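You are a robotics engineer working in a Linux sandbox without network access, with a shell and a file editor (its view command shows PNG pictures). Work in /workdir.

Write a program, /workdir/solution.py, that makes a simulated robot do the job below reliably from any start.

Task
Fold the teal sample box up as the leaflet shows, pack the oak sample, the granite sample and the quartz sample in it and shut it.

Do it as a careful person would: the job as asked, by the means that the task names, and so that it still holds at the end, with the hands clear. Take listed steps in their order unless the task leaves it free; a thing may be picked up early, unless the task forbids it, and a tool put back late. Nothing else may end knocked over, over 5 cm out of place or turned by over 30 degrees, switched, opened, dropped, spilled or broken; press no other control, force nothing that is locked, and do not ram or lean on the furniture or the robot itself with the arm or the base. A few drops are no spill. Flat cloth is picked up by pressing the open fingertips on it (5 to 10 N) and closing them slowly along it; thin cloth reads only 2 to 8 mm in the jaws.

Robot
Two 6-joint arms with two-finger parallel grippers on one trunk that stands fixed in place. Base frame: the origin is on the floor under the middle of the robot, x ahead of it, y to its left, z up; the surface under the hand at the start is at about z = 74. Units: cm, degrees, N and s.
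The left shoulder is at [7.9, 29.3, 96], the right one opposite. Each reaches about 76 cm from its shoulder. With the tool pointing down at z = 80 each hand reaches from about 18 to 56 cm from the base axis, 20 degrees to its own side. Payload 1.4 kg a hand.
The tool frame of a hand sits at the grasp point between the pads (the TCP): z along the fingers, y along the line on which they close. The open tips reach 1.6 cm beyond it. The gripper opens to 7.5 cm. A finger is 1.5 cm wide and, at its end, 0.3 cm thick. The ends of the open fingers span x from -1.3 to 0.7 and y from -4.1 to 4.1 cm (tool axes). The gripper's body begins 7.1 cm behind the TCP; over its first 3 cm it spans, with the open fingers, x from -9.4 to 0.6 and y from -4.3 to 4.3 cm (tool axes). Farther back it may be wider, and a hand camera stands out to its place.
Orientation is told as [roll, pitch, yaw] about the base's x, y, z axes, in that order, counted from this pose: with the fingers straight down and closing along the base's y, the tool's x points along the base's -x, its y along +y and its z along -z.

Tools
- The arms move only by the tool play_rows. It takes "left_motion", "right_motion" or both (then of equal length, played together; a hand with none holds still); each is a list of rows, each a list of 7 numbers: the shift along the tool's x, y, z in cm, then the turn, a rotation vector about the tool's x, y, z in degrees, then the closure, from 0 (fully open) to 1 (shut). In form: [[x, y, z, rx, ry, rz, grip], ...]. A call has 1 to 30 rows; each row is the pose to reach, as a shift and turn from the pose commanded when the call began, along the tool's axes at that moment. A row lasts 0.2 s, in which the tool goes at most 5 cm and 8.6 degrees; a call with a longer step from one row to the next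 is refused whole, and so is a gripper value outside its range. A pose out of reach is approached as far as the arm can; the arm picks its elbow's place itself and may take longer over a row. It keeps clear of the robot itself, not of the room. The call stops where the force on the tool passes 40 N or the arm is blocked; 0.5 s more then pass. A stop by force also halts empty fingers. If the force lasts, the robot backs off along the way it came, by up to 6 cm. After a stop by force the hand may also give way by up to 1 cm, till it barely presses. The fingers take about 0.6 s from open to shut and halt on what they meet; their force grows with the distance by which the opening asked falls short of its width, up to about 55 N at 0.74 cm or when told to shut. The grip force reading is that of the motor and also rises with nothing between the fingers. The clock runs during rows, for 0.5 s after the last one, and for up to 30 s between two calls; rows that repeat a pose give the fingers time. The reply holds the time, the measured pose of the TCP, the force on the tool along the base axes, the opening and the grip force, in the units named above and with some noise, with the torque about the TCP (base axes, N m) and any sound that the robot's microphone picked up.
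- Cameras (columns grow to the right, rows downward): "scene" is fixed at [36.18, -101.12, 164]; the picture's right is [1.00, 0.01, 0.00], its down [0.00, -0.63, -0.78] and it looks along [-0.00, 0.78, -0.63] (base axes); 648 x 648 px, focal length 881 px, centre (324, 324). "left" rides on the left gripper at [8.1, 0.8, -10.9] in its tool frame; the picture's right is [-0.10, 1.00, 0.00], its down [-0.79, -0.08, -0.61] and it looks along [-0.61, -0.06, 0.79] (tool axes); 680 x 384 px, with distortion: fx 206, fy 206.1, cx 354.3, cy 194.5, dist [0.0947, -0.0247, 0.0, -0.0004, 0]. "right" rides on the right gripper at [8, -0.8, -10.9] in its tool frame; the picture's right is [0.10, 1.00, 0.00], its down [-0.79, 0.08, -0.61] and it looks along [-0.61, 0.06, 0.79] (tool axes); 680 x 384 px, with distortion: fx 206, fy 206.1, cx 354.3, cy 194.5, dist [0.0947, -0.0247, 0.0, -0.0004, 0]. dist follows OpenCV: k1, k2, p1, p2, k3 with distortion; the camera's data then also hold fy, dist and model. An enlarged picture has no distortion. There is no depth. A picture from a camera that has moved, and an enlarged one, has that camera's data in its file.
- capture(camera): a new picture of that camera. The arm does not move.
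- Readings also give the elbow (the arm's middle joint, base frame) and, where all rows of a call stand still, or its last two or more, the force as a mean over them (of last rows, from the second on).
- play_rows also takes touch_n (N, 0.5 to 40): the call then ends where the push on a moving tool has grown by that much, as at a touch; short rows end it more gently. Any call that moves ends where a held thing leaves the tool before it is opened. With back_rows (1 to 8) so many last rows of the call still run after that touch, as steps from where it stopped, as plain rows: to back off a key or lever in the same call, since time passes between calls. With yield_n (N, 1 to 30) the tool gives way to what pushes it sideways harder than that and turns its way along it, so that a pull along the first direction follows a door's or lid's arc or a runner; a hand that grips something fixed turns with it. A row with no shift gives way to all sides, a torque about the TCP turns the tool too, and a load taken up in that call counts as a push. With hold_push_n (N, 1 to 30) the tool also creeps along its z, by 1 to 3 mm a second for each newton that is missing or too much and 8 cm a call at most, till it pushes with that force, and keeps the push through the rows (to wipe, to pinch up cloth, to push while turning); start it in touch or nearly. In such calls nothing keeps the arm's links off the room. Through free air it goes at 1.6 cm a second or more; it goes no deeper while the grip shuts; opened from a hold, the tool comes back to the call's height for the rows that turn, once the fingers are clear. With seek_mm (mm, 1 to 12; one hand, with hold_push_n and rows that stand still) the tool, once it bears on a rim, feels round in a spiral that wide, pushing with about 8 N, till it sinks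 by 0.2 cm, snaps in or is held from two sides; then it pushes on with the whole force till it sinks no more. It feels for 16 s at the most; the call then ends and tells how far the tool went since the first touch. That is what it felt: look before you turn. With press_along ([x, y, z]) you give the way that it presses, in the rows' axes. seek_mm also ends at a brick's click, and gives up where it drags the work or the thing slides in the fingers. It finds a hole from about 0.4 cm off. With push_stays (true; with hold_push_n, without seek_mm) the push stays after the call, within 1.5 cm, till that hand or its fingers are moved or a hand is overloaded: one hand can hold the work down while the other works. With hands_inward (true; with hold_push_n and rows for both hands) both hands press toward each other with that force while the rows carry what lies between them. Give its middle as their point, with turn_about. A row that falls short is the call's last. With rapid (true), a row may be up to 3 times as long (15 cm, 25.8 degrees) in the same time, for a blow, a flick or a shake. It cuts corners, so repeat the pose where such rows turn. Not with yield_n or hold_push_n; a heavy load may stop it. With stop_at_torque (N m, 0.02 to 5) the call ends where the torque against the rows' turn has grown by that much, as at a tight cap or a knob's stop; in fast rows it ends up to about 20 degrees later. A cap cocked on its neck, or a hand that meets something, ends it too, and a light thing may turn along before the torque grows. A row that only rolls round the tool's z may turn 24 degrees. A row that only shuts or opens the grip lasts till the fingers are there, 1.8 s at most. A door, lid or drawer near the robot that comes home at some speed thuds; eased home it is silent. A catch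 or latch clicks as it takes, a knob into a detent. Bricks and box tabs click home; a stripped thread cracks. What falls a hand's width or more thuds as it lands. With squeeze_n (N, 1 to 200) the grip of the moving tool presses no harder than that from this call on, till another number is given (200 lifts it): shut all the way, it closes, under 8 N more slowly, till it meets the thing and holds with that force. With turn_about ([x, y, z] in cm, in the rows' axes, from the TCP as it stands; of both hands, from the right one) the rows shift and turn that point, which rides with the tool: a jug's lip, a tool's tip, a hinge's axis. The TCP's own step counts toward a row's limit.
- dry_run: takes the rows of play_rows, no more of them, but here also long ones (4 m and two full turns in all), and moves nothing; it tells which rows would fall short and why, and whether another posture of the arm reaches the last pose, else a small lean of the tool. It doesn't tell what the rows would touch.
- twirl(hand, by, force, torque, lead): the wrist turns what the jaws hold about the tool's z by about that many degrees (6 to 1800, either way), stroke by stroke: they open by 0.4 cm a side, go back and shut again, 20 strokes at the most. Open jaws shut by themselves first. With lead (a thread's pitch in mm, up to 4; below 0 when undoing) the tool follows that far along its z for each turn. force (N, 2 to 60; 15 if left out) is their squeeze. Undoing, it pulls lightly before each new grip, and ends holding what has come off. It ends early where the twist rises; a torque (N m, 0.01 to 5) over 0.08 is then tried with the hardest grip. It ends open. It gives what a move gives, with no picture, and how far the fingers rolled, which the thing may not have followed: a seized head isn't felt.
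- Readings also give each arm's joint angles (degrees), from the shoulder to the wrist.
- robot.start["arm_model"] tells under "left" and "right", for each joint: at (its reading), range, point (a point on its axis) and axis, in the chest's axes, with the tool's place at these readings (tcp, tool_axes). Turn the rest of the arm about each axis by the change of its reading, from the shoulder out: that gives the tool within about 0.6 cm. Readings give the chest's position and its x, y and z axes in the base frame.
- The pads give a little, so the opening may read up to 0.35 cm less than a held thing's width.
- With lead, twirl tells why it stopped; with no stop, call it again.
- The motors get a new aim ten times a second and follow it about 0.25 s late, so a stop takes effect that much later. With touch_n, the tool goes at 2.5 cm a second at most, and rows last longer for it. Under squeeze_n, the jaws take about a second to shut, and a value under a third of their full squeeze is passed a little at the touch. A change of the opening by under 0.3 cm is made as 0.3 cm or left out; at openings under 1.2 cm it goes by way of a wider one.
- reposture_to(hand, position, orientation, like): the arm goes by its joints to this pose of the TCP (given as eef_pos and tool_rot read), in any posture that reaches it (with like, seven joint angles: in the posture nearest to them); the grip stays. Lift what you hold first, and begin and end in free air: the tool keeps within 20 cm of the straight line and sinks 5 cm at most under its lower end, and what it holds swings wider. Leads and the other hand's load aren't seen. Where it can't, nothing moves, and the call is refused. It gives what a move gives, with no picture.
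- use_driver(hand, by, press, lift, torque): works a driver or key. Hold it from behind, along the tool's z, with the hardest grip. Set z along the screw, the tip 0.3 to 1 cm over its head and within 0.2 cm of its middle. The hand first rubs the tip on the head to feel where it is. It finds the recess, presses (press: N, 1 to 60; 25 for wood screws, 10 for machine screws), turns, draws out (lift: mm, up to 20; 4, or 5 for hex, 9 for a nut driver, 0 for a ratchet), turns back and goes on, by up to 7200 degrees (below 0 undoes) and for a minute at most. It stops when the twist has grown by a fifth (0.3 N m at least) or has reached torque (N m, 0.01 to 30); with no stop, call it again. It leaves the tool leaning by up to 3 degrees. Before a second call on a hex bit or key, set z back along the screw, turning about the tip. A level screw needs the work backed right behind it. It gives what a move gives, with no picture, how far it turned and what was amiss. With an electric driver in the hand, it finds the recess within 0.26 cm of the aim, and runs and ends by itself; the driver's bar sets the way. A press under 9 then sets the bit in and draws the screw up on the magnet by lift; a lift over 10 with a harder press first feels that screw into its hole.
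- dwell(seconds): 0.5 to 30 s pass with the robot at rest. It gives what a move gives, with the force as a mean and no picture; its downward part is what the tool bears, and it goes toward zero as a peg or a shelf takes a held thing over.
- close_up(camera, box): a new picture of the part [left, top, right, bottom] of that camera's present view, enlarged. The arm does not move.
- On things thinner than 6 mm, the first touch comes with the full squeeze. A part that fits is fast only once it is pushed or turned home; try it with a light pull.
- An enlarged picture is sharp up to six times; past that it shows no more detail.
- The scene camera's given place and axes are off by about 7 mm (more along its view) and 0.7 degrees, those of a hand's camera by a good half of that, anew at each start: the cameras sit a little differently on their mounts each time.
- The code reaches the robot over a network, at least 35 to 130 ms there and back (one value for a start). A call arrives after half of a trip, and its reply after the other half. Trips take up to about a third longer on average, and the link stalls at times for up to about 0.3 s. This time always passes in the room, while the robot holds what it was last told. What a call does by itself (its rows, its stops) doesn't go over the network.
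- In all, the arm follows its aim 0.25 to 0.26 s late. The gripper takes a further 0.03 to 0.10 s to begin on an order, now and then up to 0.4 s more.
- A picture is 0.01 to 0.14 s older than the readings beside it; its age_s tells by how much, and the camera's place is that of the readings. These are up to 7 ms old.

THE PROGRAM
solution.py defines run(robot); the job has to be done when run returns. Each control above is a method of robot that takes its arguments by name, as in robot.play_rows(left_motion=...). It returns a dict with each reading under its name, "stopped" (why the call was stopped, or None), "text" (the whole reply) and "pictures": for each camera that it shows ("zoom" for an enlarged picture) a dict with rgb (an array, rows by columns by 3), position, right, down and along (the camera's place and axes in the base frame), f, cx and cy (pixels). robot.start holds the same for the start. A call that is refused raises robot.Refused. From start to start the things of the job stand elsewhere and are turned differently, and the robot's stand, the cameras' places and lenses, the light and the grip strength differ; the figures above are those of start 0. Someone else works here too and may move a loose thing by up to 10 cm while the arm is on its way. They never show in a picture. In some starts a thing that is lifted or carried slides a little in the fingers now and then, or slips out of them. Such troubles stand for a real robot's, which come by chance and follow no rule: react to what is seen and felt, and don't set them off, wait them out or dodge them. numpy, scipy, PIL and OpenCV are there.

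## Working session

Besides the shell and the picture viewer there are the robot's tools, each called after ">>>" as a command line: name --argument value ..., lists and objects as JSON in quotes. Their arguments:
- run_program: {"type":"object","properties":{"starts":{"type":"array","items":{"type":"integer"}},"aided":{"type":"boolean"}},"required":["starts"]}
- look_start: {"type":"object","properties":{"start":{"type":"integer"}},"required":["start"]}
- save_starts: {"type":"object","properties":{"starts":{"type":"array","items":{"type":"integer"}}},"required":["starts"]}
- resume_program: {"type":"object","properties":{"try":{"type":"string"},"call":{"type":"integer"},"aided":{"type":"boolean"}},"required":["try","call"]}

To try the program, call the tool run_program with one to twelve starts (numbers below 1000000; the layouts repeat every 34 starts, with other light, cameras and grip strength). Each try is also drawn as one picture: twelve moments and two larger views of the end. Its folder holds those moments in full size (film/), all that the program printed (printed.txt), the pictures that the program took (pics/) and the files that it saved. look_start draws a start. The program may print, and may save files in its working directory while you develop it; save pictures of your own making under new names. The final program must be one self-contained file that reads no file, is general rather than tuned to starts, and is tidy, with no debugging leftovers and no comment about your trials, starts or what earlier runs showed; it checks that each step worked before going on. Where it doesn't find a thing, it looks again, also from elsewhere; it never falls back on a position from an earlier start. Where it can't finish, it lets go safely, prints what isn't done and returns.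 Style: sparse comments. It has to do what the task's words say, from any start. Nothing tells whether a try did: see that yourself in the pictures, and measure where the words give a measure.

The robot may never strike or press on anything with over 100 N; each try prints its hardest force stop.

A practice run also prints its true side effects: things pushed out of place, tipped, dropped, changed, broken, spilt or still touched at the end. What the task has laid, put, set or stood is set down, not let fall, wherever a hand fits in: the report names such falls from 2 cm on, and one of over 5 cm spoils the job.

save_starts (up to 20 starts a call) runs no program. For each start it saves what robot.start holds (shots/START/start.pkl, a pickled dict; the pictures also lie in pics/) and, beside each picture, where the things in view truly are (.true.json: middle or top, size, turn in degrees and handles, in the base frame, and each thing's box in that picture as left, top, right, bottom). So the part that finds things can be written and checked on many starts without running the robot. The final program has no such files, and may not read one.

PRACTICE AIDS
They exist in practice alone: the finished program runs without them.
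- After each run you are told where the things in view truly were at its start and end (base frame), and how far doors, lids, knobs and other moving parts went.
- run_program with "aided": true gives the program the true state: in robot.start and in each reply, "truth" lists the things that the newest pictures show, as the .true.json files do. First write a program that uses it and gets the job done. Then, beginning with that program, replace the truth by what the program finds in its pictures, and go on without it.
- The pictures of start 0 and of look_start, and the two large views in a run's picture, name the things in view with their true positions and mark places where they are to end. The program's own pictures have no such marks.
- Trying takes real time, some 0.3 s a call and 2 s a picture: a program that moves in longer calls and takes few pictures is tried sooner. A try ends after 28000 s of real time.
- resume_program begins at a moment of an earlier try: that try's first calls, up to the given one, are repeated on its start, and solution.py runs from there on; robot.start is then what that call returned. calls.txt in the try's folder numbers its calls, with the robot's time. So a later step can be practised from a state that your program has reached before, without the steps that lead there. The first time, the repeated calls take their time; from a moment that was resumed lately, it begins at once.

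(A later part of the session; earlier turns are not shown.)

```bash
cd /workdir; cat survey.py; cat dev.py; cat tools/lg.sh
```

```text
from arms import *

# ---- Knowing where things are

COARSE, FINE = (4, 4, 3, 2, 1.2, .7, .4, .3, .3), (1.5, 1, .6, .4, .3, .3)
ANYWHERE = grid(np.arange(17, 79, 2), np.arange(-66, 63, 2), np.arange(0, 180, 30))


def sample_gap(pose, points):
    """Least distance over the table from a sample to the points."""
    d = np.abs((points * [1, 1, 0] - pose * [1, 1, 0]) @ turn(Z, pose[2]))[..., :2] - SAMPLE[:2]
    return norm(np.maximum(d, 0)).min(-1)


class Surveyor(Body):
    def __init__(self, robot):
        super().__init__(robot)
        self.box, self.loose, self.packed = Box([40, 0, 0]), {}, {}
        self.stirred, self.likely, self.lost, self.squared, self.laid, self.lever = [], [], [], set(), set(), {}
        self.doubted = self.clicked = self.pressed = False

    def slabs(self, box=None, touched=(), spared=()):
        """What the arms must keep off; for a box in another place, samples in its way count as gone."""
        box = box or self.box
        leaning = turn(Z, self.leaflet[2]) @ turn(Y, LEAFLET_LEAN)
        found = [(np.r_[self.leaflet[:2], TABLE] + leaning[:, 2] * LEAFLET[2], leaning, LEAFLET + [1.4, 1.4, 0], ALL)]
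        for name, pose in self.loose.items():
            if name not in spared and (np.array_equal(box.pose, self.box.pose) or sample_gap(pose, placed(self.outline, box.pose)) > 3):
                found.append((np.r_[pose[:2], TABLE + 1], turn(Z, pose[2]), SAMPLE + [1, 1, 1], ALL))
        return found + box.slabs(touched, spared)

    def leaflet_gap(self, points):
        depth, across, up = np.moveaxis((points - np.r_[self.leaflet[:2], TABLE]) @ turn(Z, self.leaflet[2]), -1, 0)
        return np.maximum(up * np.tan(np.radians(LEAFLET_LEAN)) - depth, np.abs(across) - LEAFLET[1]).min(-1)

    def way(self, arm, q, grip, effort=0):
        other = arm.other
        return route(arm, arm.q, q, self.slabs(), grip, other.told(np.array([other.q, other.now]), other.grip), effort)

    def go(self, arm, q, grip=None, **options):
        grip, other = arm.grip if grip is None else grip, arm.other
        if other.at(other.parked) and arm_gap(arm.balls(q, grip), other.balls(other.q, 0)) < 10:
            self.play({other: [other.aside]}, rest=0)
        gap, way = self.way(arm, q, grip, 10)
        arm.tried.append(q)
        if gap < 0: self.log('route gap %.1f' % gap)  #dev
        if not self.play({arm: way}, grip, **options):
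            raise Trouble('the way was blocked')

    def park(self):
        for _ in range(4):
            with suppress(Trouble):
                for arm in sorted(self.arms, key=lambda arm: (arm.at(arm.aside), -self.way(arm, arm.parked, 0)[0])):
                    if not arm.at(arm.parked):
                        self.go(arm, arm.parked, 0)
                    self.anchor(arm)
                return
        raise Trouble('the arms cannot be drawn back')

    def overview(self, aside=0):
        """Steep pictures of the whole table."""
        views = []
        for x, z, pitch in ((29, 96.5, 5), (43, 101, -12), (51, 104, -27)):
            self.play({arm: [arm.reach(np.array([x, (32 + aside) * arm.side, z]), turn(Y, pitch) @ DOWN)] for arm in self.arms}, 0, rest=3)
            views += [self.picture(arm, (left, 0, left + 320, 181)) for arm in self.arms for left in (40, 350)]
        self.play({arm: [arm.parked] for arm in self.arms})
        return views

    def tour(self, arm, count=7):
        """Pictures of the flat blank from postures as unlike as can be."""
        middle = self.box.point('floor', 0, 6)
        R = leaning([15, 32], 30)[:, None]
        tips = grid((28, 35, 42), middle[1] + np.arange(-12, 13, 8), (TABLE + 7, TABLE + 14))
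        lens = tips + apply(R, arm.mount[0] - TIP)
        ray = apply(R, [-.35, 0, 1])
        aimed = (norm(lens + ray * ((TABLE - lens[..., 2]) / ray[..., 2])[..., None] - middle) < 13) & (ray[..., 2] < -.6)
        q = arm.reach(tips, R + 0 * lens[..., None])[aimed]
        q = q[arm.slack(q) > 10]
        B = arm.balls(q, 0)
        free = (trunk_gap(B) > 3) & (arm_gap(B, arm.other.balls(arm.other.q, 0)) > 4) & (room_gap(B, self.slabs()) > 3)
        q, chosen, views = q[free], [arm.parked], []
        for _ in range(count):
            chosen.append(q[np.argmax(norm((q[:, None] - chosen) / [40, 40, 40, 30, 25, 90]).min(1))])
        for pose in sorted(chosen[1:], key=lambda pose: pose[5]):
            self.go(arm, pose, 0, rest=3)
            views.append(self.picture(arm, (140, 10, 570, 253)))
        self.park()
        return views

    def study(self):
        """Finds the blank and, from pictures of it, how the arms truly stand; then all the rest."""
        for aside in (0, 8, -8):
            chart = self.overview(aside)
            for arm in self.arms:
                arm.table_colour = table_colour([view for view in chart if view.arm is arm])
            self.leaflet = find_leaflet(chart)[1]
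            views = chart + [self.picture(None, (0, 0, *self.scene.rgb.shape[1::-1]))]
            spots = grid(np.arange(22, 62, 3), np.arange(-36, 37, 3), np.arange(-90, 90, 12))
            guesses = [find_box(chart, self.box, spots + [0, 0, yaw]) for yaw in (0, 180)]
            if self.calibrate(views, max(guesses, key=lambda guess: self.calibrate(views, guess))) < .4:
                continue
            tours = {arm: self.tour(arm) for arm in self.arms}
            fingertips = {arm: find_fingertips(tours[arm]) for arm in self.arms}
            self.box, shares = fit(self.box, sum(tours.values(), views), COARSE, {}, 2, fingertips)
            self.log('study %.2f' % shares['all'], self.box.pose, *[arm.errors for arm in self.arms])  #dev
            if shares['all'] > .5:
                self.scene.slip, self.scene.spread = views[-1].slip, np.repeat([.2, .1], 3)
                self.scene.place()
                self.leaflet, self.edge, self.places = find_leaflet(chart)[1], find_table_edge(chart), find_places(chart)
                return self.find_samples(SAMPLES, chart)
        raise Trouble('the flat box was not found')

    def calibrate(self, views, guess):
        for arm in self.arms:
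            arm.errors = np.zeros(15)
        for view in views:
            view.slip = np.zeros(6)
        self.box, shares = fit(guess, views, COARSE, {}, 4, dict.fromkeys(self.arms, ()))
        return shares['all']

    def find_samples(self, names, views=None):
        poses = ANYWHERE[(self.leaflet_gap(placed(rectangle(5, 2.3, 1), ANYWHERE)) > -1) & (ANYWHERE[:, 0] > self.edge + 2)]
        for aside in (0, 8, -8, 16):
            views = views or self.overview(aside)
            found = {name: find_sample(views, name, poses) for name in names}
            self.log('samples', found, 'leaflet', self.leaflet, 'edge', self.edge)  #dev
            self.loose.update({name: pose for name, (score, pose) in found.items() if score > .9})
            names, views = [name for name in names if found[name][0] <= .9], None
            if not names:
                return
        raise Trouble(f'the {names[0]} sample was not found')

    @property
    def outline(self):
        """Points all over the box, were it at the origin."""
        return spread_over(self.box.moved([0, 0, 0]))

    def survey(self):
        """Measures the box anew, the folds just worked on over their whole range."""
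        self.park()
        views, box = [], self.box
        for aside in (None, 0, 8):
            if aside is not None:
                views = self.overview(aside)
                box = find_box(views, box, self.box.pose + grid(np.arange(-18, 19, 3), np.arange(-18, 19, 3), np.arange(-60, 61, 10)))
            around = np.r_[box.corners(), box.corners() * [1, 1, 0] + (TABLE + 5) * Z]
            views += [view for arm in self.arms for view in self.look(arm, around, 2)] + self.look(None, around)
            box = scanned = fit(box, views, COARSE, {}, 3)[0]
            for states in self.stirred:
                scanned = scan(scanned, views, states, 2 if len(states[0]) > 1 else .7)
            guesses = {box, scanned, *map(scanned.folded, self.likely)}
            box, shares = max((fit(guess, views, FINE, dict.fromkeys(HINGES, 6)) for guess in guesses), key=lambda f: f[1]['score'])
            self.seen(box, shares)  #dev
            if shares['all'] > .4:
                self.box, self.stirred, self.likely = box, [], []
                return
        raise Trouble('the box was lost from view')

    def confirm(self, arm):
        """A last look before touching the box, in case it was moved."""
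        around = self.box.corners()
        seen, shares = fit(self.box, self.look(arm, around) + self.look(None, around), FINE, {})
        self.log('confirm %.2f' % shares['all'], seen.pose - self.box.pose)  #dev
        self.doubted = not self.doubted and (shares['all'] < .3 or norm((seen.pose - self.box.pose) / [1, 1, 4]) > .7)
        if self.doubted:
            raise Trouble('the box is not where it was')
"""dev: Job with logging, truth comparison and checkpoints"""
from rig import *
from job import *
import traceback,os
SHORT=lambda n:''.join(w[0] for w in n.split())
class Dev(Job):
    slow=0
    def __init__(s,robot,resume=None,n=None):
        s.f=open('log.txt','w');s.saved=False
        if resume:
            m,start,state,truth=pickle.load(open(resume,'rb'))
            if start is None:start,state['scene']=pickle.load(open(os.path.dirname(resume)+'/start.pkl','rb'))
            tap=Tap(robot);tap.start=start;tap.n=n or m;tap.truth={**truth,**tap.truth}
            s.squared=set();s.laid=set();s.likely=[];s.lever={};s.clicked=s.pressed=False;s.__dict__.update(state);s.robot=tap;s.reply=robot.start
            for a in s.arms:a.tried=[]
        else:super().__init__(Tap(robot))
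        s.robot.out=s.log;s.story=[]
    def log(s,*a):
        t=' '.join(('%.1f'%x if isinstance(x,(float,np.floating)) else str(x)) for x in a);t=t.replace('np.float64','').replace('array','')
        print(s.robot.n,t,file=s.f,flush=True)
        if t.startswith('trouble'):s.story.append('['+t[9:]+']')
    def picture(s,arm,window):
        v=super().picture(arm,window);s.robot.shots.append((s.robot.n,arm and arm.name,arm and arm.width,arm and (arm.order.copy(),arm.force.copy())));pickle.dump(s.robot.shots,open('shots.pkl','wb'));return v
    def tell(s,arm,tag,*more):
        s.log('   ',tag,arm.name[0],'tip',arm.tip(),'rpy',to_rpy(arm.forward(arm.now)[1]).round(0),'F',arm.force,'w %.2f'%arm.width,*more)
    def truly(s,keys=None):
        if 'teal sample box' not in s.robot.truth:return ''
        t=s.robot.true_box();return 'TRUE %s '%t.pose+' '.join('%s %.0f'%(SHORT(k),t.angle[k]) for k in keys or HINGES if abs(t.angle[k])>2)
    def seen(s,box,shares):
        s.log('  seen %.2f'%shares['all'],box.pose,' '.join('%s %.0f(%.1f)'%(SHORT(k),v,shares[k]) for k,v in box.angle.items() if abs(v)>3),s.truly())
    def peek(s,name='front wall',half=13):
        H=s.box.crease(name)[0];s.look(None,H+grid((-half,half),(-half,half),(0,5)));s.log('      ',s.truly())
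    def carry_out(s,move):
        L=move.gi_frame.f_locals;op=move.__name__;name=L.get('name') or '';n=s.robot.n;s.log('>',op,name)
        super().carry_out(move);s.save('c%d'%s.robot.n)
        s.story.append('(%.0f,%.0f,%.0f)'%tuple(s.box.pose) if op=='slide' else '%s-%s%s'%(op[:2],SHORT(name),'=%.0f'%s.box.angle[name] if name in HINGES else ''))
    def save(s,tag):
        if not s.saved:pickle.dump(({**s.robot.start},s.scene),open('start.pkl','wb'));s.saved=True
        pickle.dump((s.robot.n,None,{k:v for k,v in s.__dict__.items() if k not in('robot','f','reply','views','story','scene','saved')},s.robot.truth),open(tag+'.pkl','wb'))
    def mark(s,tag):
        s.save(tag);s.log('CHECKPOINT',tag);s.story.append('<%s@%d>'%(tag,s.robot.n))
    def guard(s,f):
        try:f()
        except Trouble as t:s.story.append('FAILED: %s'%t)
        except Exception:traceback.print_exc()
        print(' '.join(s.story))
def pick(robot,cands):
    """the checkpoint, of 'run/cN' strings, whose clock fits robot.start"""
    def clock(c):
        run,n=c.split('/c');return float([l for l in open(f'/workdir/runs/{run}/calls.txt') if l.split()[0]==n][0].split()[1])
    c=min(cands,key=lambda c:abs(clock(c)-robot.start['clock']));print(c,clock(c),robot.start['clock'])
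    return f'/workdir/runs/{c}.pkl'
#!/bin/bash
# compact log: lg.sh run [from-call] [to-call] [width]
awk -v n=${2:-0} -v m=${3:-99999} '$1>=n && $1<=m' /workdir/runs/$1*/log.txt | sed -E 's/ +/ /g; s/\[ /[/g; s/ \]/]/g; s/\([01]\.[0-9]\)//g; s/the commanded pose is now the measured one//g; s/\] stopped in.*/]/; s/seen .* TRUE/seen TRUE/; s/out of reach, approached as far as the arm can//' | grep -v "CHECKPOINT\|confirm\| > " | cut -c1-${4:-200}
```

```bash
cd /workdir; cat packing.py; cat box.py
```

```text
from moves import *

# ---- Packing and shutting

SLOTS = np.array([[0, .3, 90], [-5.5, .3, 90], [5.5, .3, 90]])
LID = [{'back wall': wall, 'lid': lid} for wall, lid in [*grid(range(0, 91, 15), range(0, 91, 15)), (7, 0), (88, 80), (88, 86), (88, 95)]]


def in_room(box, poses):
    return np.c_[box.point('floor', *poses[:, :2].T)[:, :2], poses[:, 2] + box.pose[2]]


def apart(a, b):
    """From one pose of a sample to another: along it, across it, and the turn."""
    return np.abs(np.r_[((b - a) @ turn(Z, a[2]))[:2], wrap(2 * (b - a)[2]) / 2])


class Packer(Folder):
    def glance(self, arm, name, guess):
        """Where a hand that hovers over a sample sees it."""
        views = self.look(arm, placed(rectangle(9, 7, 1), guess))
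        score, pose = find_sample(views, name, guess + grid(np.arange(-4, 5, 2), np.arange(-4, 5, 2), (-30, 0, 30)))
        self.log('glance %.2f' % score, name, pose, apart(guess, pose), self.robot.truth.get(name + ' sample', {}).get('centre'))  #dev
        return pose if score > .7 else None

    def carry(self, box, name, goals, costs=0):
        """Takes a sample by its width and sets it down in the best of the given poses."""
        start = self.loose[name]
        goal, here, there, pitch = grid(range(len(goals)), (0, 180), (0, 180), np.arange(-40, 41, 10)).T
        goals, costs = goals[goal.astype(int)], (costs + np.zeros(len(goals)))[goal.astype(int)]
        ends = np.stack([start + np.outer(here, Z), goals + np.outer(there, Z)], 1)[:, [0, 0, 1, 1]]
        R = turn(Z, ends[..., 2]) @ DOWN @ turn(Y, pitch[:, None])
        points = ends * [1, 1, 0] + np.outer(TABLE + np.array([4.5, .7, 8, .9]), Z)
        slabs = self.slabs(box, spared=[name])
        stroke = best(Stroke(arm, R, points, grip=.27, cost=np.abs(pitch) / 20 + costs, slabs=slabs) for arm in self.arms)
        yield stroke.margin
        arm, (above, pick, over, put), goal = stroke.arm, stroke.q, goals[stroke.choice]
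        wide = room_gap(arm.balls(pick, 0), slabs) > 0
        self.go(arm, above, 0 if wide else .17, squeeze_n=30)
        self.settle(arm, above)
        seen = self.glance(arm, name, start)
        if seen is None or (apart(start, seen) > [1.2, .7, 9]).any():
            self.lost = [name] * (seen is None)
            self.loose[name] = start if seen is None else seen
            raise Trouble(f'the {name} sample is not where it was')
        self.lost = [name]
        self.laid.discard(name)
        self.must({arm: [arm.q + pick - above]}, speed=1.5)
        self.settle(arm, pick, .35)
        self.jaws(arm, 1, 6)
        self.tell(arm, 'grip', stroke.points[1])  #dev
        try:
            self.check_grip(arm)
            self.must({arm: [arm.raised(pick, 8)]}, speed=2, carrying=True)
            self.set_down(arm, over, put, True)
        except Trouble:
            if arm.width > 1 and arm.tip()[2] > TABLE + 2:
                self.set_down(arm, arm.raised(pick, 8), pick)
            raise
        self.laid.add(name)
        self.jaws(arm, 0)
        seen = self.glance(arm, name, goal)
        if seen is not None:
            self.loose[name], self.lost = seen, []

    def check_grip(self, arm):
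        if not 4.1 < arm.width < 4.9:
            raise Trouble('the sample is not held')

    def set_down(self, arm, over, put, check=False):
        low = arm.raised(put, 2.4)
        self.go(arm, over, speed=3, carrying=True)
        self.settle(arm, over, carrying=True)
        if check:
            self.check_grip(arm)
            self.confirm(arm)
        self.must({arm: [arm.q + low - over]}, speed=1.5, carrying=True)
        self.settle(arm, low, carrying=True)
        self.must({arm: [arm.q + arm.raised(put, -1.3) - low]}, speed=1, carrying=True)
        self.tell(arm, 'put', arm.tip(q=put))  #dev
        if check and arm.tip()[2] > arm.tip(q=put)[2] + 1.5:
            raise Trouble('the sample does not go down')
        self.play({arm: [arm.q + arm.raised(put, -.3) - arm.raised(put, -1.3)]}, rest=0)
        self.jaws(arm, .28)
        self.must({arm: [arm.raised(put, 2), over]}, speed=2, rest=0)

    def others(self, name):
        """Points on the outlines of the other loose samples."""
        return [placed(rectangle(5, 2.3, 0), at) for other, at in self.loose.items() if other != name]

    def drag(self, box, name):
        """Draws a sample toward the middle of an arm's reach, with a fingertip on its top."""
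        start, taken = self.loose[name], np.concatenate([spread_over(box)] + self.others(name))
        R, strokes, slabs = leaning([0, 20, 35, 50], 30), [], self.slabs(box, spared=[name])
        for aside in (0, -30, 30, -60, 60):
            way = heading(bearing([38, 36 * np.sign(start[1]), 0] - start) + aside)
            path = start + np.outer([0, 4, 8, 12], way)
            if path[-1, 0] > self.edge + 6 and min(sample_gap(pose, taken) for pose in path[1:]) > 1:
                strokes += [Stroke(arm, R, path * [1, 1, 0] + (TABLE + 2) * Z, np.outer([0, 4, 4, 4], way) - 10 * Z,
                                   cost=tilt_of(R) / 50 + abs(aside) / 60, slabs=slabs) for arm in self.arms]
        yield best(strokes).margin if strokes else -1
        stroke, self.lost = best(strokes), [name]
        self.loose[name] = np.r_[stroke.points[-1, :2], start[2]]  #dev
        self.land(stroke.arm, stroke.q[0], near=.4)
        self.must({stroke.arm: stroke.command}, speed=1)
        self.release(stroke.arm)

    def fetch(self, box, name, goals, costs=0):
        if next(self.carry(box, name, self.loose[name][None])) > .3:
            return self.carry(box, name, goals, costs)
        return self.drag(box, name)

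    def lift_lid(self, box, top=60):
        """Lifts the lid by a wing, so that it stays far enough off the table for a finger to get under."""
        axis = box.crease('back wall')[1]
        angle = np.r_[0, np.linspace(0, top, 5), top / 2, top / 2]
        swung = box.folded({'back wall': .7 * angle, 'lid': .3 * angle})
        leans = np.tile(np.arange(-30, 11, 10.), 2)
        R = turn(axis, leans[:, None] + angle) @ (turn(Z, box.pose[2] + np.repeat([90, 270], 5)) @ DOWN)[:, None]
        slabs = self.slabs(swung, ['lid'], WINGS)
        stroke = best(Stroke(arm, R, swung.point('lid', u, 23.5, np.array([5.3, *[1.6] * 6, 6])), grip=.55, cost=np.abs(leans + 20) / 30, slabs=slabs)
                      for arm in self.arms for u in (-9.2, 9.2))
        yield stroke.margin
        self.stirred = [LID, any_angle('left wing', 60), any_angle('right wing', 60)]
        arm, q = stroke.arm, stroke.q
        self.take_hold(arm, *q[:2], .55, 15)
        self.must({arm: q[2:6]}, speed=2, spin=5, rest=5)
        self.must({arm: q[6:7]}, speed=2, spin=5)
        self.jaws(arm, .55)
        self.must({arm: q[7:]}, speed=2, rest=0)

    def shut(self, box):
        """One hand swings the lid over and down. The other first keeps the box from sliding, then tucks the flap in behind the front wall."""
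        _, axis, out, up = box.crease('back wall')
        wall = np.maximum([0, 0, 30, 50, 70, 85, 90, 90, 90, 90, 90, 90], min(box.angle['back wall'], 90))
        lid = np.maximum([0, 0, 16, 26, 30, 32, 42, 55, 65, 75, 82, 92], min(box.angle['lid'], 55))
        swung, slope = box.folded({'back wall': wall, 'lid': lid}), wall + lid
        tips = np.where((slope < 60)[:, None], swung.point('lid', 0, 28.35) - 2 * Z - .3 * out,
                        swung.point('lid', 0, np.interp(slope, [60, 130], [26, 22]), -.5))
        tips[0] += 2 * out
        tips[:, 2] = np.maximum(tips[:, 2], TABLE + .6)
        forces = -arc(out, up, slope)[1] * np.r_[0, 0, np.interp(slope[2:], [0, 60, 155, 165, 172, 182], [0, 1.5, 2.5, 4, 6, 14])][:, None]
        R = turn(axis, -np.interp(slope, [0, 90], [30, 20])) @ leaning([0, 15])[:, None]
        cost, slabs = 2 * np.maximum(R[:, 0, :, 0] @ out, 0) + tilt_of(R[:, -1]) / 30, self.slabs(swung, ['lid', 'flap'])
        swings = [Stroke(arm, R, tips + axis * s, forces, cost=cost + abs(s) / 10, slabs=slabs) for arm in self.arms for s in (-4, 0, 4)]

        flap = min(box.angle['flap'], 100)
        tucked = box.folded({'back wall': 90, 'lid': np.array([65, 65, 65, 75, 79, 79]), 'flap': np.array([flap, flap, 112, 108, 104, 104])})
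        tips = tucked.point('flap', 0, 28.35 + np.array([2.4, 2.4, 2.4, 2.2, 1.8, 1.8]), -.5) + np.outer([-2.5, 0, 0, 0, 0, -3], out)
        tips = np.r_[box.point('floor', 0, [-11.5, -8.9, -8.9], [1, .8, -.15]), tips]
        forces = np.r_[np.outer([0, 0, -7], Z), np.outer([0, 0, 3, 3, 3, 0], out)]
        tips[-1] += Z
        R = turn(axis, 30) @ leaning([0, 15])
        R = R[R[:, :, 0] @ out > -.3]
        cost = bulge(R, out, 3) + tilt_of(R) / 30
        slabs = self.slabs(tucked.folded({'lid': 75, 'flap': 108}), hanging_on('front wall') + ['lid', 'flap'])
        pairs = [(swing, Stroke(swing.arm.other, R, tips + axis * s, forces, cost=cost + abs(s) / 10, slabs=slabs,
                                avoid=[balls[8:-1] for balls in swing.swept])) for swing in swings if swing.margin > -.5 for s in (-4, 0, 4)]
        if not pairs:
            yield -1
        swing, tuck = max(pairs, key=lambda pair: pair[0].score + pair[1].score)
        yield min(swing.margin, tuck.margin)
        self.stirred, self.likely = [LID, any_angle('flap', 0)], LID[-3:]
        arm, helper = swing.arm, tuck.arm
        self.go(helper, tuck.q[0], 1, squeeze_n=200)
        self.settle(helper, tuck.q[0])
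        self.confirm(helper)
        self.must({helper: tuck.command[1:3]}, speed=1)
        self.go(arm, swing.q[0], 1, squeeze_n=200)
        self.settle(arm, swing.q[0], .4)
        self.must({arm: swing.command[1:9]}, speed=2)
        self.tell(arm, 'swung', swing.points[8]); self.peek()  #dev
        self.box = box.folded({'back wall': 90, 'lid': 60})
        self.must({helper: tuck.q[[1, 0, 3]]}, speed=2)
        self.settle(helper, tuck.q[3])
        self.confirm(helper)
        self.must({helper: tuck.command[4:6]}, speed=1)
        self.tell(helper, 'tuck', tuck.points[5]); self.peek()  #dev
        for i in (0, 1):
            self.must({arm: [swing.command[9 + i]], helper: [tuck.command[6 + i]]}, speed=.6)
            self.tell(arm, 'lower', swing.points[9 + i]); self.tell(helper, 'tuck', tuck.points[6 + i]); self.peek()  #dev
        self.must({helper: [tuck.q[-1]]}, speed=1.5, rest=0)
        self.go(helper, helper.parked, 0)
        self.must({arm: swing.command[-1:]}, speed=1)
        self.take(self.robot.dwell(seconds=12))
        self.tell(arm, 'pressed', swing.points[-1]); self.peek()  #dev
        self.release(arm, 6)
from core import *

# ---- The box: u runs to its right, v toward its lid

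CARD = 0.3
# name: parent, middle of the crease and outward heading on the flat blank, length, half the extent along the crease
PANELS = {
    'floor': (None, (0, -8.15), 90, 16.3, 9.65),
    'left side': ('floor', (-9.65, 0), 180, 4.95, 7.81),
    'right side': ('floor', (9.65, 0), 0, 4.95, 7.81),
    'left front ear': ('left side', (-12.2, -7.81), -90, 6.05, 2.22),
    'right front ear': ('right side', (12.2, -7.81), -90, 6.05, 2.22),
    'left back ear': ('left side', (-12.2, 7.81), 90, 5.65, 2.22),
    'right back ear': ('right side', (12.2, 7.81), 90, 5.65, 2.22),
    'front wall': ('floor', (0, -8.15), -90, 4.92, 9.8),
    'wall top': ('front wall', (0, -13.07), -90, .68, 9.4),
    'inner wall': ('wall top', (0, -13.75), -90, 4.8, 9.3),
    'back wall': ('floor', (0, 8.15), 90, 4.91, 9.65),
    'lid': ('back wall', (0, 13.06), 90, 15.29, 9.21),
    'left wing': ('lid', (-9.21, 21), 180, 4.05, 6.5),
    'right wing': ('lid', (9.21, 21), 0, 4.05, 6.5),
    'flap': ('lid', (0, 28.35), 90, 4.05, 8.4),
}
HINGES = list(PANELS)[1:]
# Convex pieces of the blank's right half
PIECES = [
    ('floor', [(9.65, -8.15), (9.65, 8.15)]),
    ('front wall', [(9.8, -13.07), (9.8, -8.15)]),
    ('wall top', [(9.42, -13.75), (9.42, -13.07)]),
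    ('inner wall', [(9.15, -18.55), (9.42, -13.75)]),
    ('back wall', [(9.68, 8.15), (9.68, 13.06)]),
    ('lid', [(9.21, 13.06), (9.21, 28.35)]),
    ('flap', [(8.68, 28.35), (7.5, 32.4)]),
    ('inner wall', [(3.85, -18.87), (6.85, -18.87), (7.15, -18.55), (3.55, -18.55)]),
    ('right side', [(9.65, -7.81), (14.6, -7.81), (14.6, 7.81), (9.65, 7.81)]),
    ('right front ear', [(10, -13.87), (13.5, -13.87), (14.43, -11.8), (14.43, -7.81), (10, -7.81)]),
    ('right back ear', [(10, 7.81), (14.43, 7.81), (14.43, 11.4), (13.5, 13.45), (10, 13.45)]),
    ('right wing', [(9.21, 13.62), (10.6, 14.2), (11.8, 15.45), (12.7, 16.9), (13.27, 18.1), (13.27, 26.1), (9.21, 27.75)]),
    ('slot', [(3.55, -7.68), (7.15, -7.68), (7.15, -7.32), (3.55, -7.32)]),
]


def lineage(name):
    return [] if name == 'floor' else [name] + lineage(PANELS[name][0])


class Piece:
    """A prism of card, with points along its cut edges."""

    def __init__(self, name, corners):
        self.teal = name != 'slot'
        self.name, half = name if self.teal else 'floor', CARD / 2 + .01 * (not self.teal)
        a = self.corners = np.c_[corners, np.zeros(len(corners))]
        b = np.roll(a, -1, 0)
        along = (b - a) / norm(b - a)[:, None]
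        self.sides, self.middles = np.cross(along, Z), (a + b) / 2
        self.normals, self.offsets = np.vstack([Z, -Z, self.sides]), np.r_[half, half, dot(self.sides, a)]
        counts = np.ceil(norm(b - a) / .6).astype(int)
        rim = np.concatenate([p + np.outer(np.arange(.5, n) / n, q - p) for p, q, n in zip(a, b, counts)])
        self.rim, self.along = np.r_[rim + half * Z, rim - half * Z], np.tile(np.repeat(along, counts, 0), (2, 1))

    def join(self, pieces):
        def covered(points):
            return self.teal & np.any([(points @ p.normals.T < p.offsets).all(-1) for p in pieces if p.teal], 0)
        cut = ~covered(self.rim * [1, 1, 0] + .05 * np.cross(self.along, Z))
        self.rim, self.along = self.rim[cut], self.along[cut]
        self.colours = np.r_[self.teal, self.teal, covered(self.middles + .05 * self.sides)]


def cut_blank():
    pieces = []
    for name, corners in PIECES:
        twin = [(-u, v) for u, v in corners[::-1]]
        if len(corners) == 2:
            pieces.append(Piece(name, corners + twin))
        else:
            pieces += [Piece(name, corners), Piece(name.replace('right', 'left'), twin)]
    for piece in pieces:
        piece.join(pieces)
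    return pieces


BLANK = cut_blank()


class Box:
    def __init__(self, pose, angle=()):
        self.pose, self.angle = np.array(pose, float), {**dict.fromkeys(HINGES, 0.), **dict(angle)}
        self.frames = {'floor': (turn(Z, self.pose[2]), np.array([*self.pose[:2], TABLE + CARD / 2]))}

    def folded(self, angle):
        return Box(self.pose, {**self.angle, **angle})

    def moved(self, pose):
        return Box(pose, self.angle)

    def frame(self, name):
        """Rotation and shift that carry a panel from the flat blank to the room."""
        if name not in self.frames:
            parent, middle, out = PANELS[name][:3]
            (R, t), fold, middle = self.frame(parent), turn(heading(out - 90), self.angle[name]), np.array([*middle, 0])
            self.frames[name] = R @ fold, t + apply(R, middle - fold @ middle)
        return self.frames[name]

    def point(self, name, u, v, w=0):
        R, t = self.frame(name)
        return t + apply(R, np.stack(np.broadcast_arrays(u, v, w), -1))

    def crease(self, name):
        """Middle of a panel's crease, its axis, and the parent's outward direction and inner normal."""
        parent, middle, out = PANELS[name][:3]
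        R, t = self.frame(parent)
        return t + R @ [*middle, 0], R @ heading(out - 90), R @ heading(out), R[:, 2]

    def corners(self, names=PANELS):
        return np.concatenate([self.point(p.name, *p.corners.T) for p in BLANK if p.name in names])

    def slabs(self, touched=(), spared=()):
        """The panels that stand up, each with the balls of the arm that must keep off it."""
        found = []
        for name, (_, middle, out, length, half) in PANELS.items():
            R, t = self.frame(name)
            centre = t + apply(R, [*middle, 0] + heading(out) * length / 2)
            axes, size = R @ turn(Z, out), np.array([length / 2, half, CARD / 2])
            if name not in spared and np.max(centre[..., 2] + np.abs(axes[..., 2, :]) @ size) > TABLE + .6:
                found.append((centre, axes, size, BULK if name in touched else ALL))
        return found
```

```bash
cd /workdir; ls runs | tail -6; tools/lg.sh 087_start51 0 260 210 | head -120
```

```text
085_start13
086_start21
087_start36
087_start44
087_start51
087_start52
52 study 0.72 [30.6 -0.2 166.8] [-0.2 0.3 0.2 -3.5 -1.4 -2. -0.5 0.1 0.3 -0.2 0.4 0.7 0. 0.4 0.1] [0.1 0. 0.4 -0.7 -0.2 2.1 0.8 -0.2 -0.1 -0.3 0.3 0.1 -0.2 0.2 -0.1]
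52 samples {'oak': ((1.509184756349567), ([33.5, 30.8, 92.5])), 'granite': ((1.380918420553165), ([34.5, -54.3, 176.4])), 'quartz': ((1.538646741416683), ([55.5, -49.8, 96.7]))} leaflet [49.7 -0.9 -8.4] edge 15
52 raising the sides [('crease', 'left side'), ('crease', 'right side')] [1.8 -0.]
62 landed r tip [41.9 -2.6 74.1] rpy [2. -1. 77.] F [0.4 0.7 0.1] w 7.50 [0.1 0.2 -0.1]
67 bear r tip [41.2 -2.5 73.6] rpy [4. -0. 77.] F [8.1 0.3 27.6] w 7.45 [-0.6 0.3 -0.5] [-0.6 0.3 -1.] cop -2.5
68 clamp r tip [41.2 -2.5 73.6] rpy [4. -0. 77.] F [6.8 -1. 27.6] w 6.82 19.8
69 !! ['stopped in row 7 (right hand): the force on the tool passed its limit at 40 N (the readings are from after the stop); ']
69 rolled r tip [40.7 -2.5 76.4] rpy [-41. 1. 77.] F [0.1 1.6 -0.3] w 4.33
80 seen TRUE [29.5 -0.2 167.] ls 25
80 raising the sides [('sweep', 'left side'), ('crease', 'right side')] [1.3 -1.]
86 hold l tip [29.1 4.5 74.2] rpy [-16. 25. 57.] F [0.1 1.4 20.2] w 0.00 [29.1 4.2 74.3]
90 down r tip [45.6 -3.8 73.9] rpy [7. -4. 60.] F [0.3 0.7 0.1] w 0.00 [45.7 -3.7 74.2]
91 gate r tip [39.5 -2.7 77.1] rpy [8. -3. 60.] F [3.2 -1.7 -0.1] w 0.00 90.0 [-0.4 -0.6]
92 gate r tip [38.9 -2.5 77.1] rpy [7. -3. 60.] F [6.4 -1.1 0.3] w 0.00 105.0 [-0.3 -0.6]
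93 gate r tip [38. -2.3 76.6] rpy [7. -3. 60.] F [5.1 -0.6 1.7] w 0.00 120.0 [-0.5 -0.7]
94 gate r tip [37.7 -2.3 76.4] rpy [6. -3. 60.] F [5.7 -0.7 3.1] w 0.00 135.0 [-0.2 -0.9]
95 gate r tip [37.5 -2.2 76.1] rpy [6. -4. 60.] F [6.8 -0.1 9.6] w 0.00 150.0 [0.3 -1.2]
96 gate r tip [36.9 -2.3 75.5] rpy [5. -4. 61.] F [6.1 -1.5 24.5] w 0.00 160.0 [-0.1 -1.1]
96 swept r tip [36.9 -2.3 75.5] rpy [5. -4. 61.] F [6.1 -1.5 24.5] w 0.00 [36.1 -1.5 75.9] [6. -1.4 27.8]
107 seen TRUE [29.5 -0.5 167.] ls 93 lfe -42 lbe -42
107 raising the sides [('crease', 'right side')] [-1]
107 station 1.5 [34.5 0. 165.5] 6
107 bring [34.5 0. 165.5] left side []
113 grip r tip [39.6 -2.5 76.4] rpy [-3. -0. 77.] F [-0. 0.3 0.5] w 0.24 [39.4 -2.6 76.3]
123 seen TRUE [33.3 -0.1 165.] ls 92 lfe -41 lbe -42
123 raising the sides [('crease', 'right side')] [1.2]
125 !! ["right hand : row 18 (row 18: the arm would meet the robot's body; short by 1.9 cm and 0.0 degrees)"] None [-0.1, -0.8, -0.2] [0.5, -0.7, 0.9]
125 trouble: the way was blocked
137 seen TRUE [33.3 -0.1 165.] ls 92 lfe -41 lbe -42
137 raising the sides [('crease', 'right side')] [1.2]
148 landed r tip [23.6 5.7 74.3] rpy [-2. 0. 76.] F [-0.1 -0.1 3.5] w 7.50 [-0. -0.1 0.2]
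149 !! ["right hand : row 1 (row 1: the arm would meet the robot's body; short by 0.5 cm and 1.0 degrees)"] None [0.4, -0.6, 0.0] [1.3, 0.5, 6.3]
149 trouble: a move was cut short
152 !! ["right hand : row 1 (row 1: the arm would meet the robot's body; short by 1.0 cm and 0.0 degrees)"] None [-0.4, -1.4, -0.8] [1.0, 1.0, 2.4]
161 seen TRUE [33.3 -0.1 165.] ls 92 lfe -41 lbe -42
161 raising the sides [('crease', 'right side')] [1.2]
168 !! ["right hand : row 1 (row 1: the arm would meet the robot's body; short by 0.3 cm and 0.0 degrees)"] None [0.0, -1.4, 0.4] [-0.1, 0.8, -0.7]
168 trouble: a move was cut short
180 seen TRUE [33.3 -0.1 165.] ls 92 lfe -41 lbe -42
180 raising the sides [('crease', 'right side')] [1.4]
190 landed r tip [24.5 9.4 74.4] rpy [-3. -10. 76.] F [-0.1 -1. 6.] w 7.50 [0. 0.2 0.2]
192 bear r tip [24.5 9. 74.] rpy [-1. -10. 76.] F [-5. 0.9 27.] w 7.48 [0. -0.3 -0.3] [0. -0.2 -0.5] cop -2.1
193 clamp r tip [24.8 9. 74.1] rpy [-1. -10. 76.] F [-4.8 0.9 26.4] w 6.54 19.6
194 rolled r tip [26. 8.9 75.9] rpy [43. -7. 69.] F [-8.4 1.9 23.5] w 5.03
195 !! ['stopped in row 4 (right hand): the held thing left the tool; ']
207 seen TRUE [34.2 -0.8 163.] ls 92 rs 19 lfe -35 lbe -42
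207 raising the sides [('sweep', 'right side')] [0.1]
207 station 0.6 [39. 15. 165.5] 61
207 bring [33.9 7.1 164.5] left side ['oak']
210 glance 1.48 oak [33.6 30.8 90.8] [0. 0.2 1.7] [33.2, 30.7, 75.0]
212 grip l tip [33.4 30.9 74.7] rpy [0. 0. -88.] F [-0.1 -0. 1.] w 4.54 [33.5 30.8 74.7]
219 put l tip [45.1 48. 74.6] rpy [0. -0. -0.] F [0.5 -0.9 5.9] w 4.54 [45. 48. 74.9]
224 glance 1.49 oak [45. 47.9 0.2] [0. 0.1 0.2] [44.5, 47.6, 75.0]
230 seen TRUE [34.2 -0.8 163.] ls 92 rs 19 lfe -35 lbe -42
230 aside oak [45. 47.9 0.2]
230 bring [33.9 7.1 164.5] left side []
238 grip l tip [44. -3.5 75.8] rpy [-1. -0. 73.] F [0.4 -0.1 0.1] w 0.24 [44. -3.5 76.3]
248 seen TRUE [33.1 7. 164.] ls 90 rs 19 lfe -35 lbe -41
248 bring [39. 15. 165.5] left side []
254 grip l tip [42.2 1.3 76.4] rpy [1. -0. -106.] F [-0.5 0.7 0.3] w 0.24 [42.2 1.6 76.3]
```

```bash
cd /workdir; tools/lg.sh 087_start51 255 600 210 | grep -v " gate " | head -100; tail -20 runs/087_start51/printed.txt
```

```text
264 seen TRUE [38.1 15.1 166.] ls 90 rs 19 lfe -35 lbe -41
264 raising the sides [('sweep', 'right side')] [0.5]
271 hold r tip [39.7 10.4 74.1] rpy [12. -7. 29.] F [0.8 1.1 19.7] w 0.00 [39.7 10.8 74.3]
275 down l tip [23.2 19.1 74.] rpy [3. 7. 80.] F [0.1 1.5 4.8] w 0.00 [23.1 19.1 74.2]
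281 swept l tip [32.6 17. 75.9] rpy [3. 7. 80.] F [-4.9 2. 29.2] w 0.00 [32.8 16.6 75.9] [-5.9 1.5 27.8]
292 seen TRUE [38.1 15.1 166.] ls 90 rs 93 lfe -35 rfe -43 lbe -41 rbe -43
292 turning the front ears in [('tuck_ear', 'left front ear'), ('tuck_ear', 'right front ear')] [-0.3 -0.5]
292 station 1.1 [35. 3. 172.5] 61
292 bring [35. 3. 172.5] right side []
298 grip l tip [29.4 17.3 76.3] rpy [-3. -0. -105.] F [0.2 0. 0.5] w 0.24 [29.5 17.5 76.3]
307 seen TRUE [34.6 3.2 172.] ls 90 rs 92 lfe -35 rfe -43 lbe -41 rbe -43
307 turning the front ears in [('tuck_ear', 'left front ear'), ('tuck_ear', 'right front ear')] [0.8 0.2]
315 grip r tip [44.6 -3.6 76.8] rpy [0. -46. 82.] F [-0.2 0.1 0.8] w 0.24 [44. -3.9 76.5]
316 hold r tip [44.3 -3.8 76.5] rpy [1. -45. 82.] F [-0.4 0. 15.9] w 0.24 [44. -3.9 76.6]
319 swept l tip [44.6 6.7 77.] rpy [-1. -13. 46.] F [-4.1 3.3 -0.9] w 0.00 [42.7 7.1 76.2] [-4. 2.6 0.1]
319 hold r tip [44.3 -3.8 76.5] rpy [1. -45. 82.] F [0. -0.4 13.2] w 0.24
320 TRUE [35.1 3.3 172.] ls 90 rs 92 lfe 172 rfe -43 lbe -8 rbe -43
333 seen TRUE [35.1 3.3 172.] ls 92 rs 92 lfe 94 rfe -42 lbe -20 rbe -43
333 turning the front ears in [('tuck_ear', 'right front ear')] [0.2]
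333 station 0.1 [36.5 0. 165.] 61
333 bring [36.5 0. 165.] left side []
340 grip r tip [44.3 -3.9 76.] rpy [-3. 0. 82.] F [0.1 0.2 0.9] w 0.26 [44.3 -3.9 76.3]
351 seen TRUE [35.4 -0.1 165.] ls 92 rs 92 lfe 94 rfe -42 lbe -20 rbe -43
351 turning the front ears in [('tuck_ear', 'right front ear')] [0.1]
357 grip r tip [25.1 -3.3 76.6] rpy [-1. -23. 75.] F [-0.5 -0.5 0.5] w 0.24 [25.2 -3.2 76.6]
358 hold r tip [25. -3.5 76.5] rpy [-1. -22. 75.] F [-0.1 0. 12.8] w 0.24 [25.2 -3.2 76.6]
361 swept l tip [29.8 7.6 76.1] rpy [3. -24. -136.] F [5.1 4.1 3.2] w 0.00 [31.2 6.5 76.2] [4.7 0.8 0.1]
361 hold r tip [25. -3.5 76.5] rpy [-1. -22. 76.] F [-1.9 -3.2 16.3] w 0.24
362 TRUE [35.4 -0.1 164.] ls 92 rs 88 lfe 94 rfe 167 lbe -20 rbe -43
375 seen TRUE [35.2 -0.3 164.] ls 92 rs 91 lfe 94 rfe 91 lbe -20 rbe -43
375 rolling the front wall [('crease', 'inner wall')] [0.7]
382 landed l tip [38.6 15. 74.1] rpy [-2. -10. -14.] F [-1.3 0.5 6.6] w 7.50 [0. -0.1 -0.1]
385 bear l tip [38.3 15. 74.] rpy [-2. -10. -15.] F [2.1 6.9 26.9] w 7.50 [-0.2 -0.1 -0.2] [-0.3 -0. -0.] cop -2.1
386 clamp l tip [38.3 14.9 74.] rpy [-2. -10. -14.] F [2.1 6.3 25.9] w 6.70 19.0
387 rolled l tip [38. 13.7 75.9] rpy [40. -8. -21.] F [2.5 7.9 23.9] w 5.54
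388 !! ['stopped in row 3 (left hand): the held thing left the tool; ']
399 seen TRUE [34.8 -1.7 165.] ls 92 rs 91 lfe 94 rfe 90 lbe -20 rbe -43 iw 22
399 rolling the front wall [('roll', None)] [0.9]
405 hold r tip [35.4 -2.9 74.1] rpy [8. 12. -59.] F [-0.1 0.2 15.4] w 0.00 [35.1 -2.6 74.3]
410 !! ['stopped in row 5 (left hand): the force on the tool passed its limit at 40 N (the readings are from after the stop); ']
410 trouble: a move was cut short
423 seen TRUE [34.2 -3.7 165.] ls 92 rs 91 lfe 94 rfe 90 lbe -20 rbe -43 iw 23
423 rolling the front wall [('roll', None)] [0.9]
429 hold r tip [33.7 -7.5 74.] rpy [15. -0. -60.] F [0.8 0.9 12.9] w 0.00 [33.8 -7.3 74.3]
435 rolled l tip [36.3 3.4 75.5] rpy [-1. -14. -15.] F [-1.3 0.7 3.8] w 2.58 [-0.4 -0.2 0.1]
436 TRUE [34.2 -3.7 165.] ls 92 rs 91 lfe 90 rfe 90 lbe -20 rbe -43 fw 89 wt 97 iw 58
438 low l tip [36.4 3.5 75.4] rpy [-1. -14. -15.] F [-1.7 0.7 4.2] w 2.58 [-0.3 -0.1 0.1]
439 TRUE [34.2 -3.7 165.] ls 92 rs 91 lfe 90 rfe 90 lbe -20 rbe -43 fw 89 wt 97 iw 58
440 pinch l tip [36.5 3.8 75.5] rpy [-2. -14. -14.] F [0.5 2.7 3.] w 1.36
441 TRUE [34.2 -3.7 165.] ls 92 rs 91 lfe 90 rfe 90 lbe -20 rbe -43 fw 90 wt 72 iw 100
446 low l tip [36.7 3.5 75.1] rpy [-0. -15. -15.] F [-1.6 -0.1 1.7] w 2.67 [-0.1 -0.1 -0.2]
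447 TRUE [34.2 -3.7 165.] ls 92 rs 91 lfe 90 rfe 90 lbe -20 rbe -43 fw 88 wt 80 iw 78
448 pinch l tip [36.7 4. 75.1] rpy [-0. -15. -15.] F [0.5 -0.4 1.5] w 0.85
449 TRUE [34.2 -3.7 165.] ls 92 rs 91 lfe 90 rfe 90 lbe -20 rbe -43 fw 90 wt 70 iw 110
450 eased l tip [36.7 4. 75.2] rpy [-0. -15. -15.] F [0.5 -0.5 0.8] w 0.88 17.6
451 eased l tip [36.8 4. 75.2] rpy [-0. -15. -15.] F [0.4 -0.3 0.7] w 0.92 11.5
452 !! ['heard: click, click'] None [-0.3, 0.8, 17.4] [1.1, 1.1, 11.7]
452 seated l tip [36.4 4.4 74.2] rpy [0. -14. -15.] F [0.3 -0.2 18.1] w 0.94 click, click
453 TRUE [34.2 -3.7 165.] ls 92 rs 91 lfe 90 rfe 90 lbe -20 rbe -43 fw 90 wt 80 iw 100
465 seen TRUE [34.2 -3.7 165.] ls 92 rs 91 lfe 90 rfe 90 lbe -20 rbe -43 fw 90 wt 80 iw 99
465 rolling the front wall [('latch', None)] [3.4]
475 landed l tip [36.9 3.8 79.8] rpy [0. -0. -130.] F [-0.3 0.1 0.3] w 0.00 [36.9 3.7 79.5]
476 latch l tip [36.4 3.8 79.1] rpy [-1. -1. -130.] F [0.9 -0.3 13.1] w 0.00 [36.9 3.7 79.5] None
477 TRUE [34.2 -3.7 165.] ls 92 rs 91 lfe 90 rfe 90 lbe -20 rbe -43 fw 90 wt 82 iw 97
478 latch l tip [36.3 3.9 78.9] rpy [-1. -1. -130.] F [-0.4 0.7 20.4] w 0.00 [36.9 3.7 79.5] None
479 TRUE [34.2 -3.7 165.] ls 92 rs 91 lfe 90 rfe 90 lbe -20 rbe -43 fw 90 wt 89 iw 90
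480 latch l tip [36.2 4.1 78.8] rpy [-2. -1. -130.] F [0.2 -0.3 26.1] w 0.00 [36.9 3.7 79.5] None
481 TRUE [34.2 -3.7 165.] ls 92 rs 91 lfe 90 rfe 90 lbe -20 rbe -43 fw 90 wt 90 iw 89
489 seen TRUE [34.2 -3.7 165.] ls 92 rs 91 lfe 90 rfe 90 lbe -20 rbe -43 fw 89 wt 90 iw 89
489 turning the back ears in [('tuck_ear', 'left back ear'), ('tuck_ear', 'right back ear')] [1. 0.1]
497 hold l tip [26.5 -18.8 74.2] rpy [-0. -20. -90.] F [1.2 -0. 20.6] w 7.50 [26.6 -19. 74.3]
500 swept r tip [41.7 -10.5 76.9] rpy [2. -1. -76.] F [-4.8 -2.8 0.9] w 0.00 [40.5 -9.9 76.2] [-4.7 -0.8 0.1]
500 hold l tip [26.5 -18.8 74.2] rpy [-0. -20. -90.] F [0.8 -1.5 19.6] w 7.50
501 TRUE [34.2 -3.7 165.] ls 89 rs 91 lfe 90 rfe 90 lbe 172 rbe -43 fw 89 wt 90 iw 89
506 route gap -0.7
507 route gap -0.9
508 !! ['left hand : row 1 (row 1: the arm would meet the other arm; short by 1.1 cm and 0.0 degrees)'] None [0.3, 0.7, -0.8] [0.0, 0.7, -0.1]
509 !! ['left hand : row 1 (row 1: the arm would meet the other arm; short by 3.5 cm and 0.0 degrees)'] None [0.2, -1.0, -1.1] [0.9, 0.0, -0.2]
510 !! ['left hand : row 1 (row 1: the arm would meet the other arm; short by 3.7 cm and 0.0 degrees)'] None [-0.2, -0.2, -0.8] [-0.1, -0.3, 1.1]
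    ~~~~~~~~~~~^^
  File "/workdir/survey.py", line 140, in survey
    self.park()
    ~~~~~~~~~^^
  File "/workdir/survey.py", line 56, in park
    self.anchor(arm)
    ~~~~~~~~~~~^^^^^
  File "/workdir/arms.py", line 165, in anchor
    self.take(self.robot.reposture_to(hand=arm.name, position=p.tolist(), orientation=angles.tolist(), like=arm.joints))
              ~~~~~~~~~~~~~~~~~~~~~~~^^^^^^^^^^^^^^^^^^^^^^^^^^^^^^^^^^^^^^^^^^^^^^^^^^^^^^^^^^^^^^^^^^^^^^^^^^^^^^^^^^
  File "/workdir/rig.py", line 16, in call
    s.n+=1;r=getattr(s.r,f)(**kw);s.upd(r)
             ~~~~~~~~~~~~~~^^^^^^
           ~~~~~~~~~~~~^^
Refused: it found no way there; nothing moved
<study@52> cr-ls=26 sw-ls=93 (34,-0,166) [the way was blocked] cr-rs=1 [a move was cut short] cr-rs=1 [a move was cut short] cr-rs=1 cr-rs=12 ca-o (34,7,165) (39,15,166) sw-rs=94 <sides@292> (35,3,173) tu-lfe=94 (36,0,165) tu-rfe=90 <ears@375> cr-iw=17 [a move was cut short] ro- ro- la- <wall@489>
```

```bash
cd /workdir; tools/lg.sh 087_start52 0 600 190 | grep -v " gate \| grip \| hold \| down " | head -90
```

```text
51 study 0.70 [45.8 5. -8.5] [0.2 0.1 0.4 -1. 0.5 -2.3 -0.7 0.6 0.1 0.3 -0.2 -0.2 0.2 -0.2 -0.1] [-0.2 0.6 -0.1 1.7 -0. -2.7 0.2 0.5 0. -0.2 -0.1 0.5 -0.2 -0.1 0.1]
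51 samples {'oak': ((1.1184704516568873), ([67.5, 42.4, 81.3])), 'granite': ((1.426340525975747), ([42.2, -19.6, 171.3])), 'quartz': ((1.468700241423283), ([69.8, -18.2, 111.6]))} leaflet [7
51 raising the sides [('crease', 'left side'), ('crease', 'right side')] [-0.4 -3.9]
51 station 1.5 [39. 0. 22.] 6
51 bring [41.7 2. 9.8] flap ['granite']
55 glance 1.46 granite [41.9 -19.4 170.2] [0.3 0.2 1.1] [42.6, -19.9, 75.0]
66 put r tip [42.2 -48.1 74.5] rpy [-0. -0. 0.] F [0.7 -0.4 2.9] w 4.60 [42. -48. 74.9]
71 glance 1.46 granite [42.2 -48. 0.9] [0.2 0. 0.9] [42.9, -48.3, 75.0]
77 seen TRUE [46.4 4.6 -8.] 
77 aside granite [42.2 -48. 0.9]
77 bring [39. 0. 22.] inner wall []
85 landed r tip [42.1 -10.1 74.2] rpy [3. -25. -10.] F [-2.1 -0.3 6.8] w 7.50 [0.1 0. -0.1]
88 bear r tip [41.4 -9.9 73.7] rpy [2. -24. -9.] F [-0.5 -6.2 25.9] w 7.48 [-0.6 0.3 -0.6] [-0.6 0.3 -0.8] cop -1.2
89 clamp r tip [41.4 -9.7 73.7] rpy [2. -24. -9.] F [-0.4 -5.9 26.4] w 6.61 17.9
90 rolled r tip [41.8 -8.8 75.5] rpy [-43. -17. 8.] F [1. -6.7 24.4] w 4.30
91 !! ['stopped in row 4 (right hand): the held thing left the tool; ']
102 seen TRUE [46.4 5.5 -9.] iw 22
102 bring [39. 0. 22.] inner wall []
120 seen TRUE [39.5 1.9 22.] iw 22
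120 raising the sides [('crease', 'left side'), ('crease', 'right side')] [-1. 1.7]
128 landed l tip [47. 12.6 74.1] rpy [-2. 5. -69.] F [-0.2 -0.3 2.4] w 7.50 [-0. 0. -0.1]
131 bear l tip [46.4 12.1 73.6] rpy [-3. 5. -69.] F [5.2 2.8 26.7] w 7.48 [-0.6 -0.4 -0.5] [-0.6 -0.5 -0.9] cop -1.9
132 clamp l tip [46.3 12.1 73.6] rpy [-3. 5. -69.] F [5.2 2.7 26.7] w 6.85 17.0
133 rolled l tip [45.1 11.8 75.5] rpy [38. 4. -65.] F [7.3 6.3 26.4] w 5.75
134 !! ['stopped in row 4 (left hand): the held thing left the tool; ']
145 seen TRUE [38.1 1.3 23.] rs 26 iw 22
145 raising the sides [('crease', 'left side'), ('sweep', 'right side')] [-1. 2.1]
162 swept l tip [43.4 5. 75.1] rpy [-8. 12. 60.] F [7.3 2.2 24.5] w 0.00 [43.1 3.9 75.9] [5.6 2.3 27.8]
173 seen TRUE [38. 1.3 23.] rs 94 rfe -42 rbe -42 iw 22
173 raising the sides [('crease', 'left side')] [-1]
173 station 1.5 [39. 0. 37.] 6
173 bring [39. 0. 37.] right side []
190 seen TRUE [39.2 -0.4 36.] rs 94 rfe -42 rbe -42 iw 22
190 raising the sides [('crease', 'left side')] [-1]
190 station 1.5 [39. 0. 37.] 6
190 bring [39. 0. 37.] right side []
205 seen TRUE [39.1 -0.4 36.] rs 94 rfe -42 rbe -42 iw 22
205 raising the sides [('crease', 'left side')] [-1]
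205 station 1.5 [39. 0. 37.] 6
205 bring [39. 0. 37.] right side []
222 seen TRUE [39.3 -0.5 37.] rs 93 rfe -42 rbe -42 iw 22
222 raising the sides [('crease', 'left side')] [-1]
222 station 1.5 [39. 0. 37.] 6
222 bring [39. 0. 37.] right side []
240 seen TRUE [39.4 -0.5 37.] rs 93 rfe -42 rbe -42 iw 22
240 raising the sides [('crease', 'left side')] [-1]
240 station 1.5 [39. 0. 37.] 6
240 bring [39. 0. 37.] right side []
257 seen TRUE [39.4 -0.5 37.] rs 93 rfe -42 rbe -42 iw 22
257 raising the sides [('crease', 'left side')] [-1]
257 station 1.5 [39. 0. 37.] 6
257 bring [39. 0. 37.] right side []
273 seen TRUE [39.3 -0.2 37.] rs 93 rfe -42 rbe -42 iw 22
273 raising the sides [('crease', 'left side')] [-1]
273 station 1.5 [39. 0. 37.] 6
273 bring [39. 0. 37.] right side []
291 seen TRUE [39.3 -0.3 37.] rs 94 rfe -42 rbe -42 iw 22
291 raising the sides [('crease', 'left side')] [-1]
291 station 1.5 [39. 0. 37.] 6
291 bring [39. 0. 37.] right side []
306 seen TRUE [39.3 -0.2 37.] rs 94 rfe -42 rbe -42 iw 22
306 raising the sides [('crease', 'left side')] [-1]
306 station 1.5 [39. 0. 37.] 6
306 bring [39. 0. 37.] right side []
322 seen TRUE [39.2 -0.3 37.] rs 94 rfe -42 rbe -42 iw 22
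322 raising the sides [('crease', 'left side')] [-1]
322 station 1.5 [39. 0. 37.] 6
322 bring [39. 0. 37.] right side []
337 seen TRUE [39.4 -0.3 37.] rs 92 rfe -42 rbe -42 iw 22
337 raising the sides [('crease', 'left side')] [-1]
337 station 1.5 [39. 0. 37.] 6
337 bring [39. 0. 37.] right side []
352 seen TRUE [39.5 -0.2 37.] rs 93 rfe -42 rbe -42 iw 22
```

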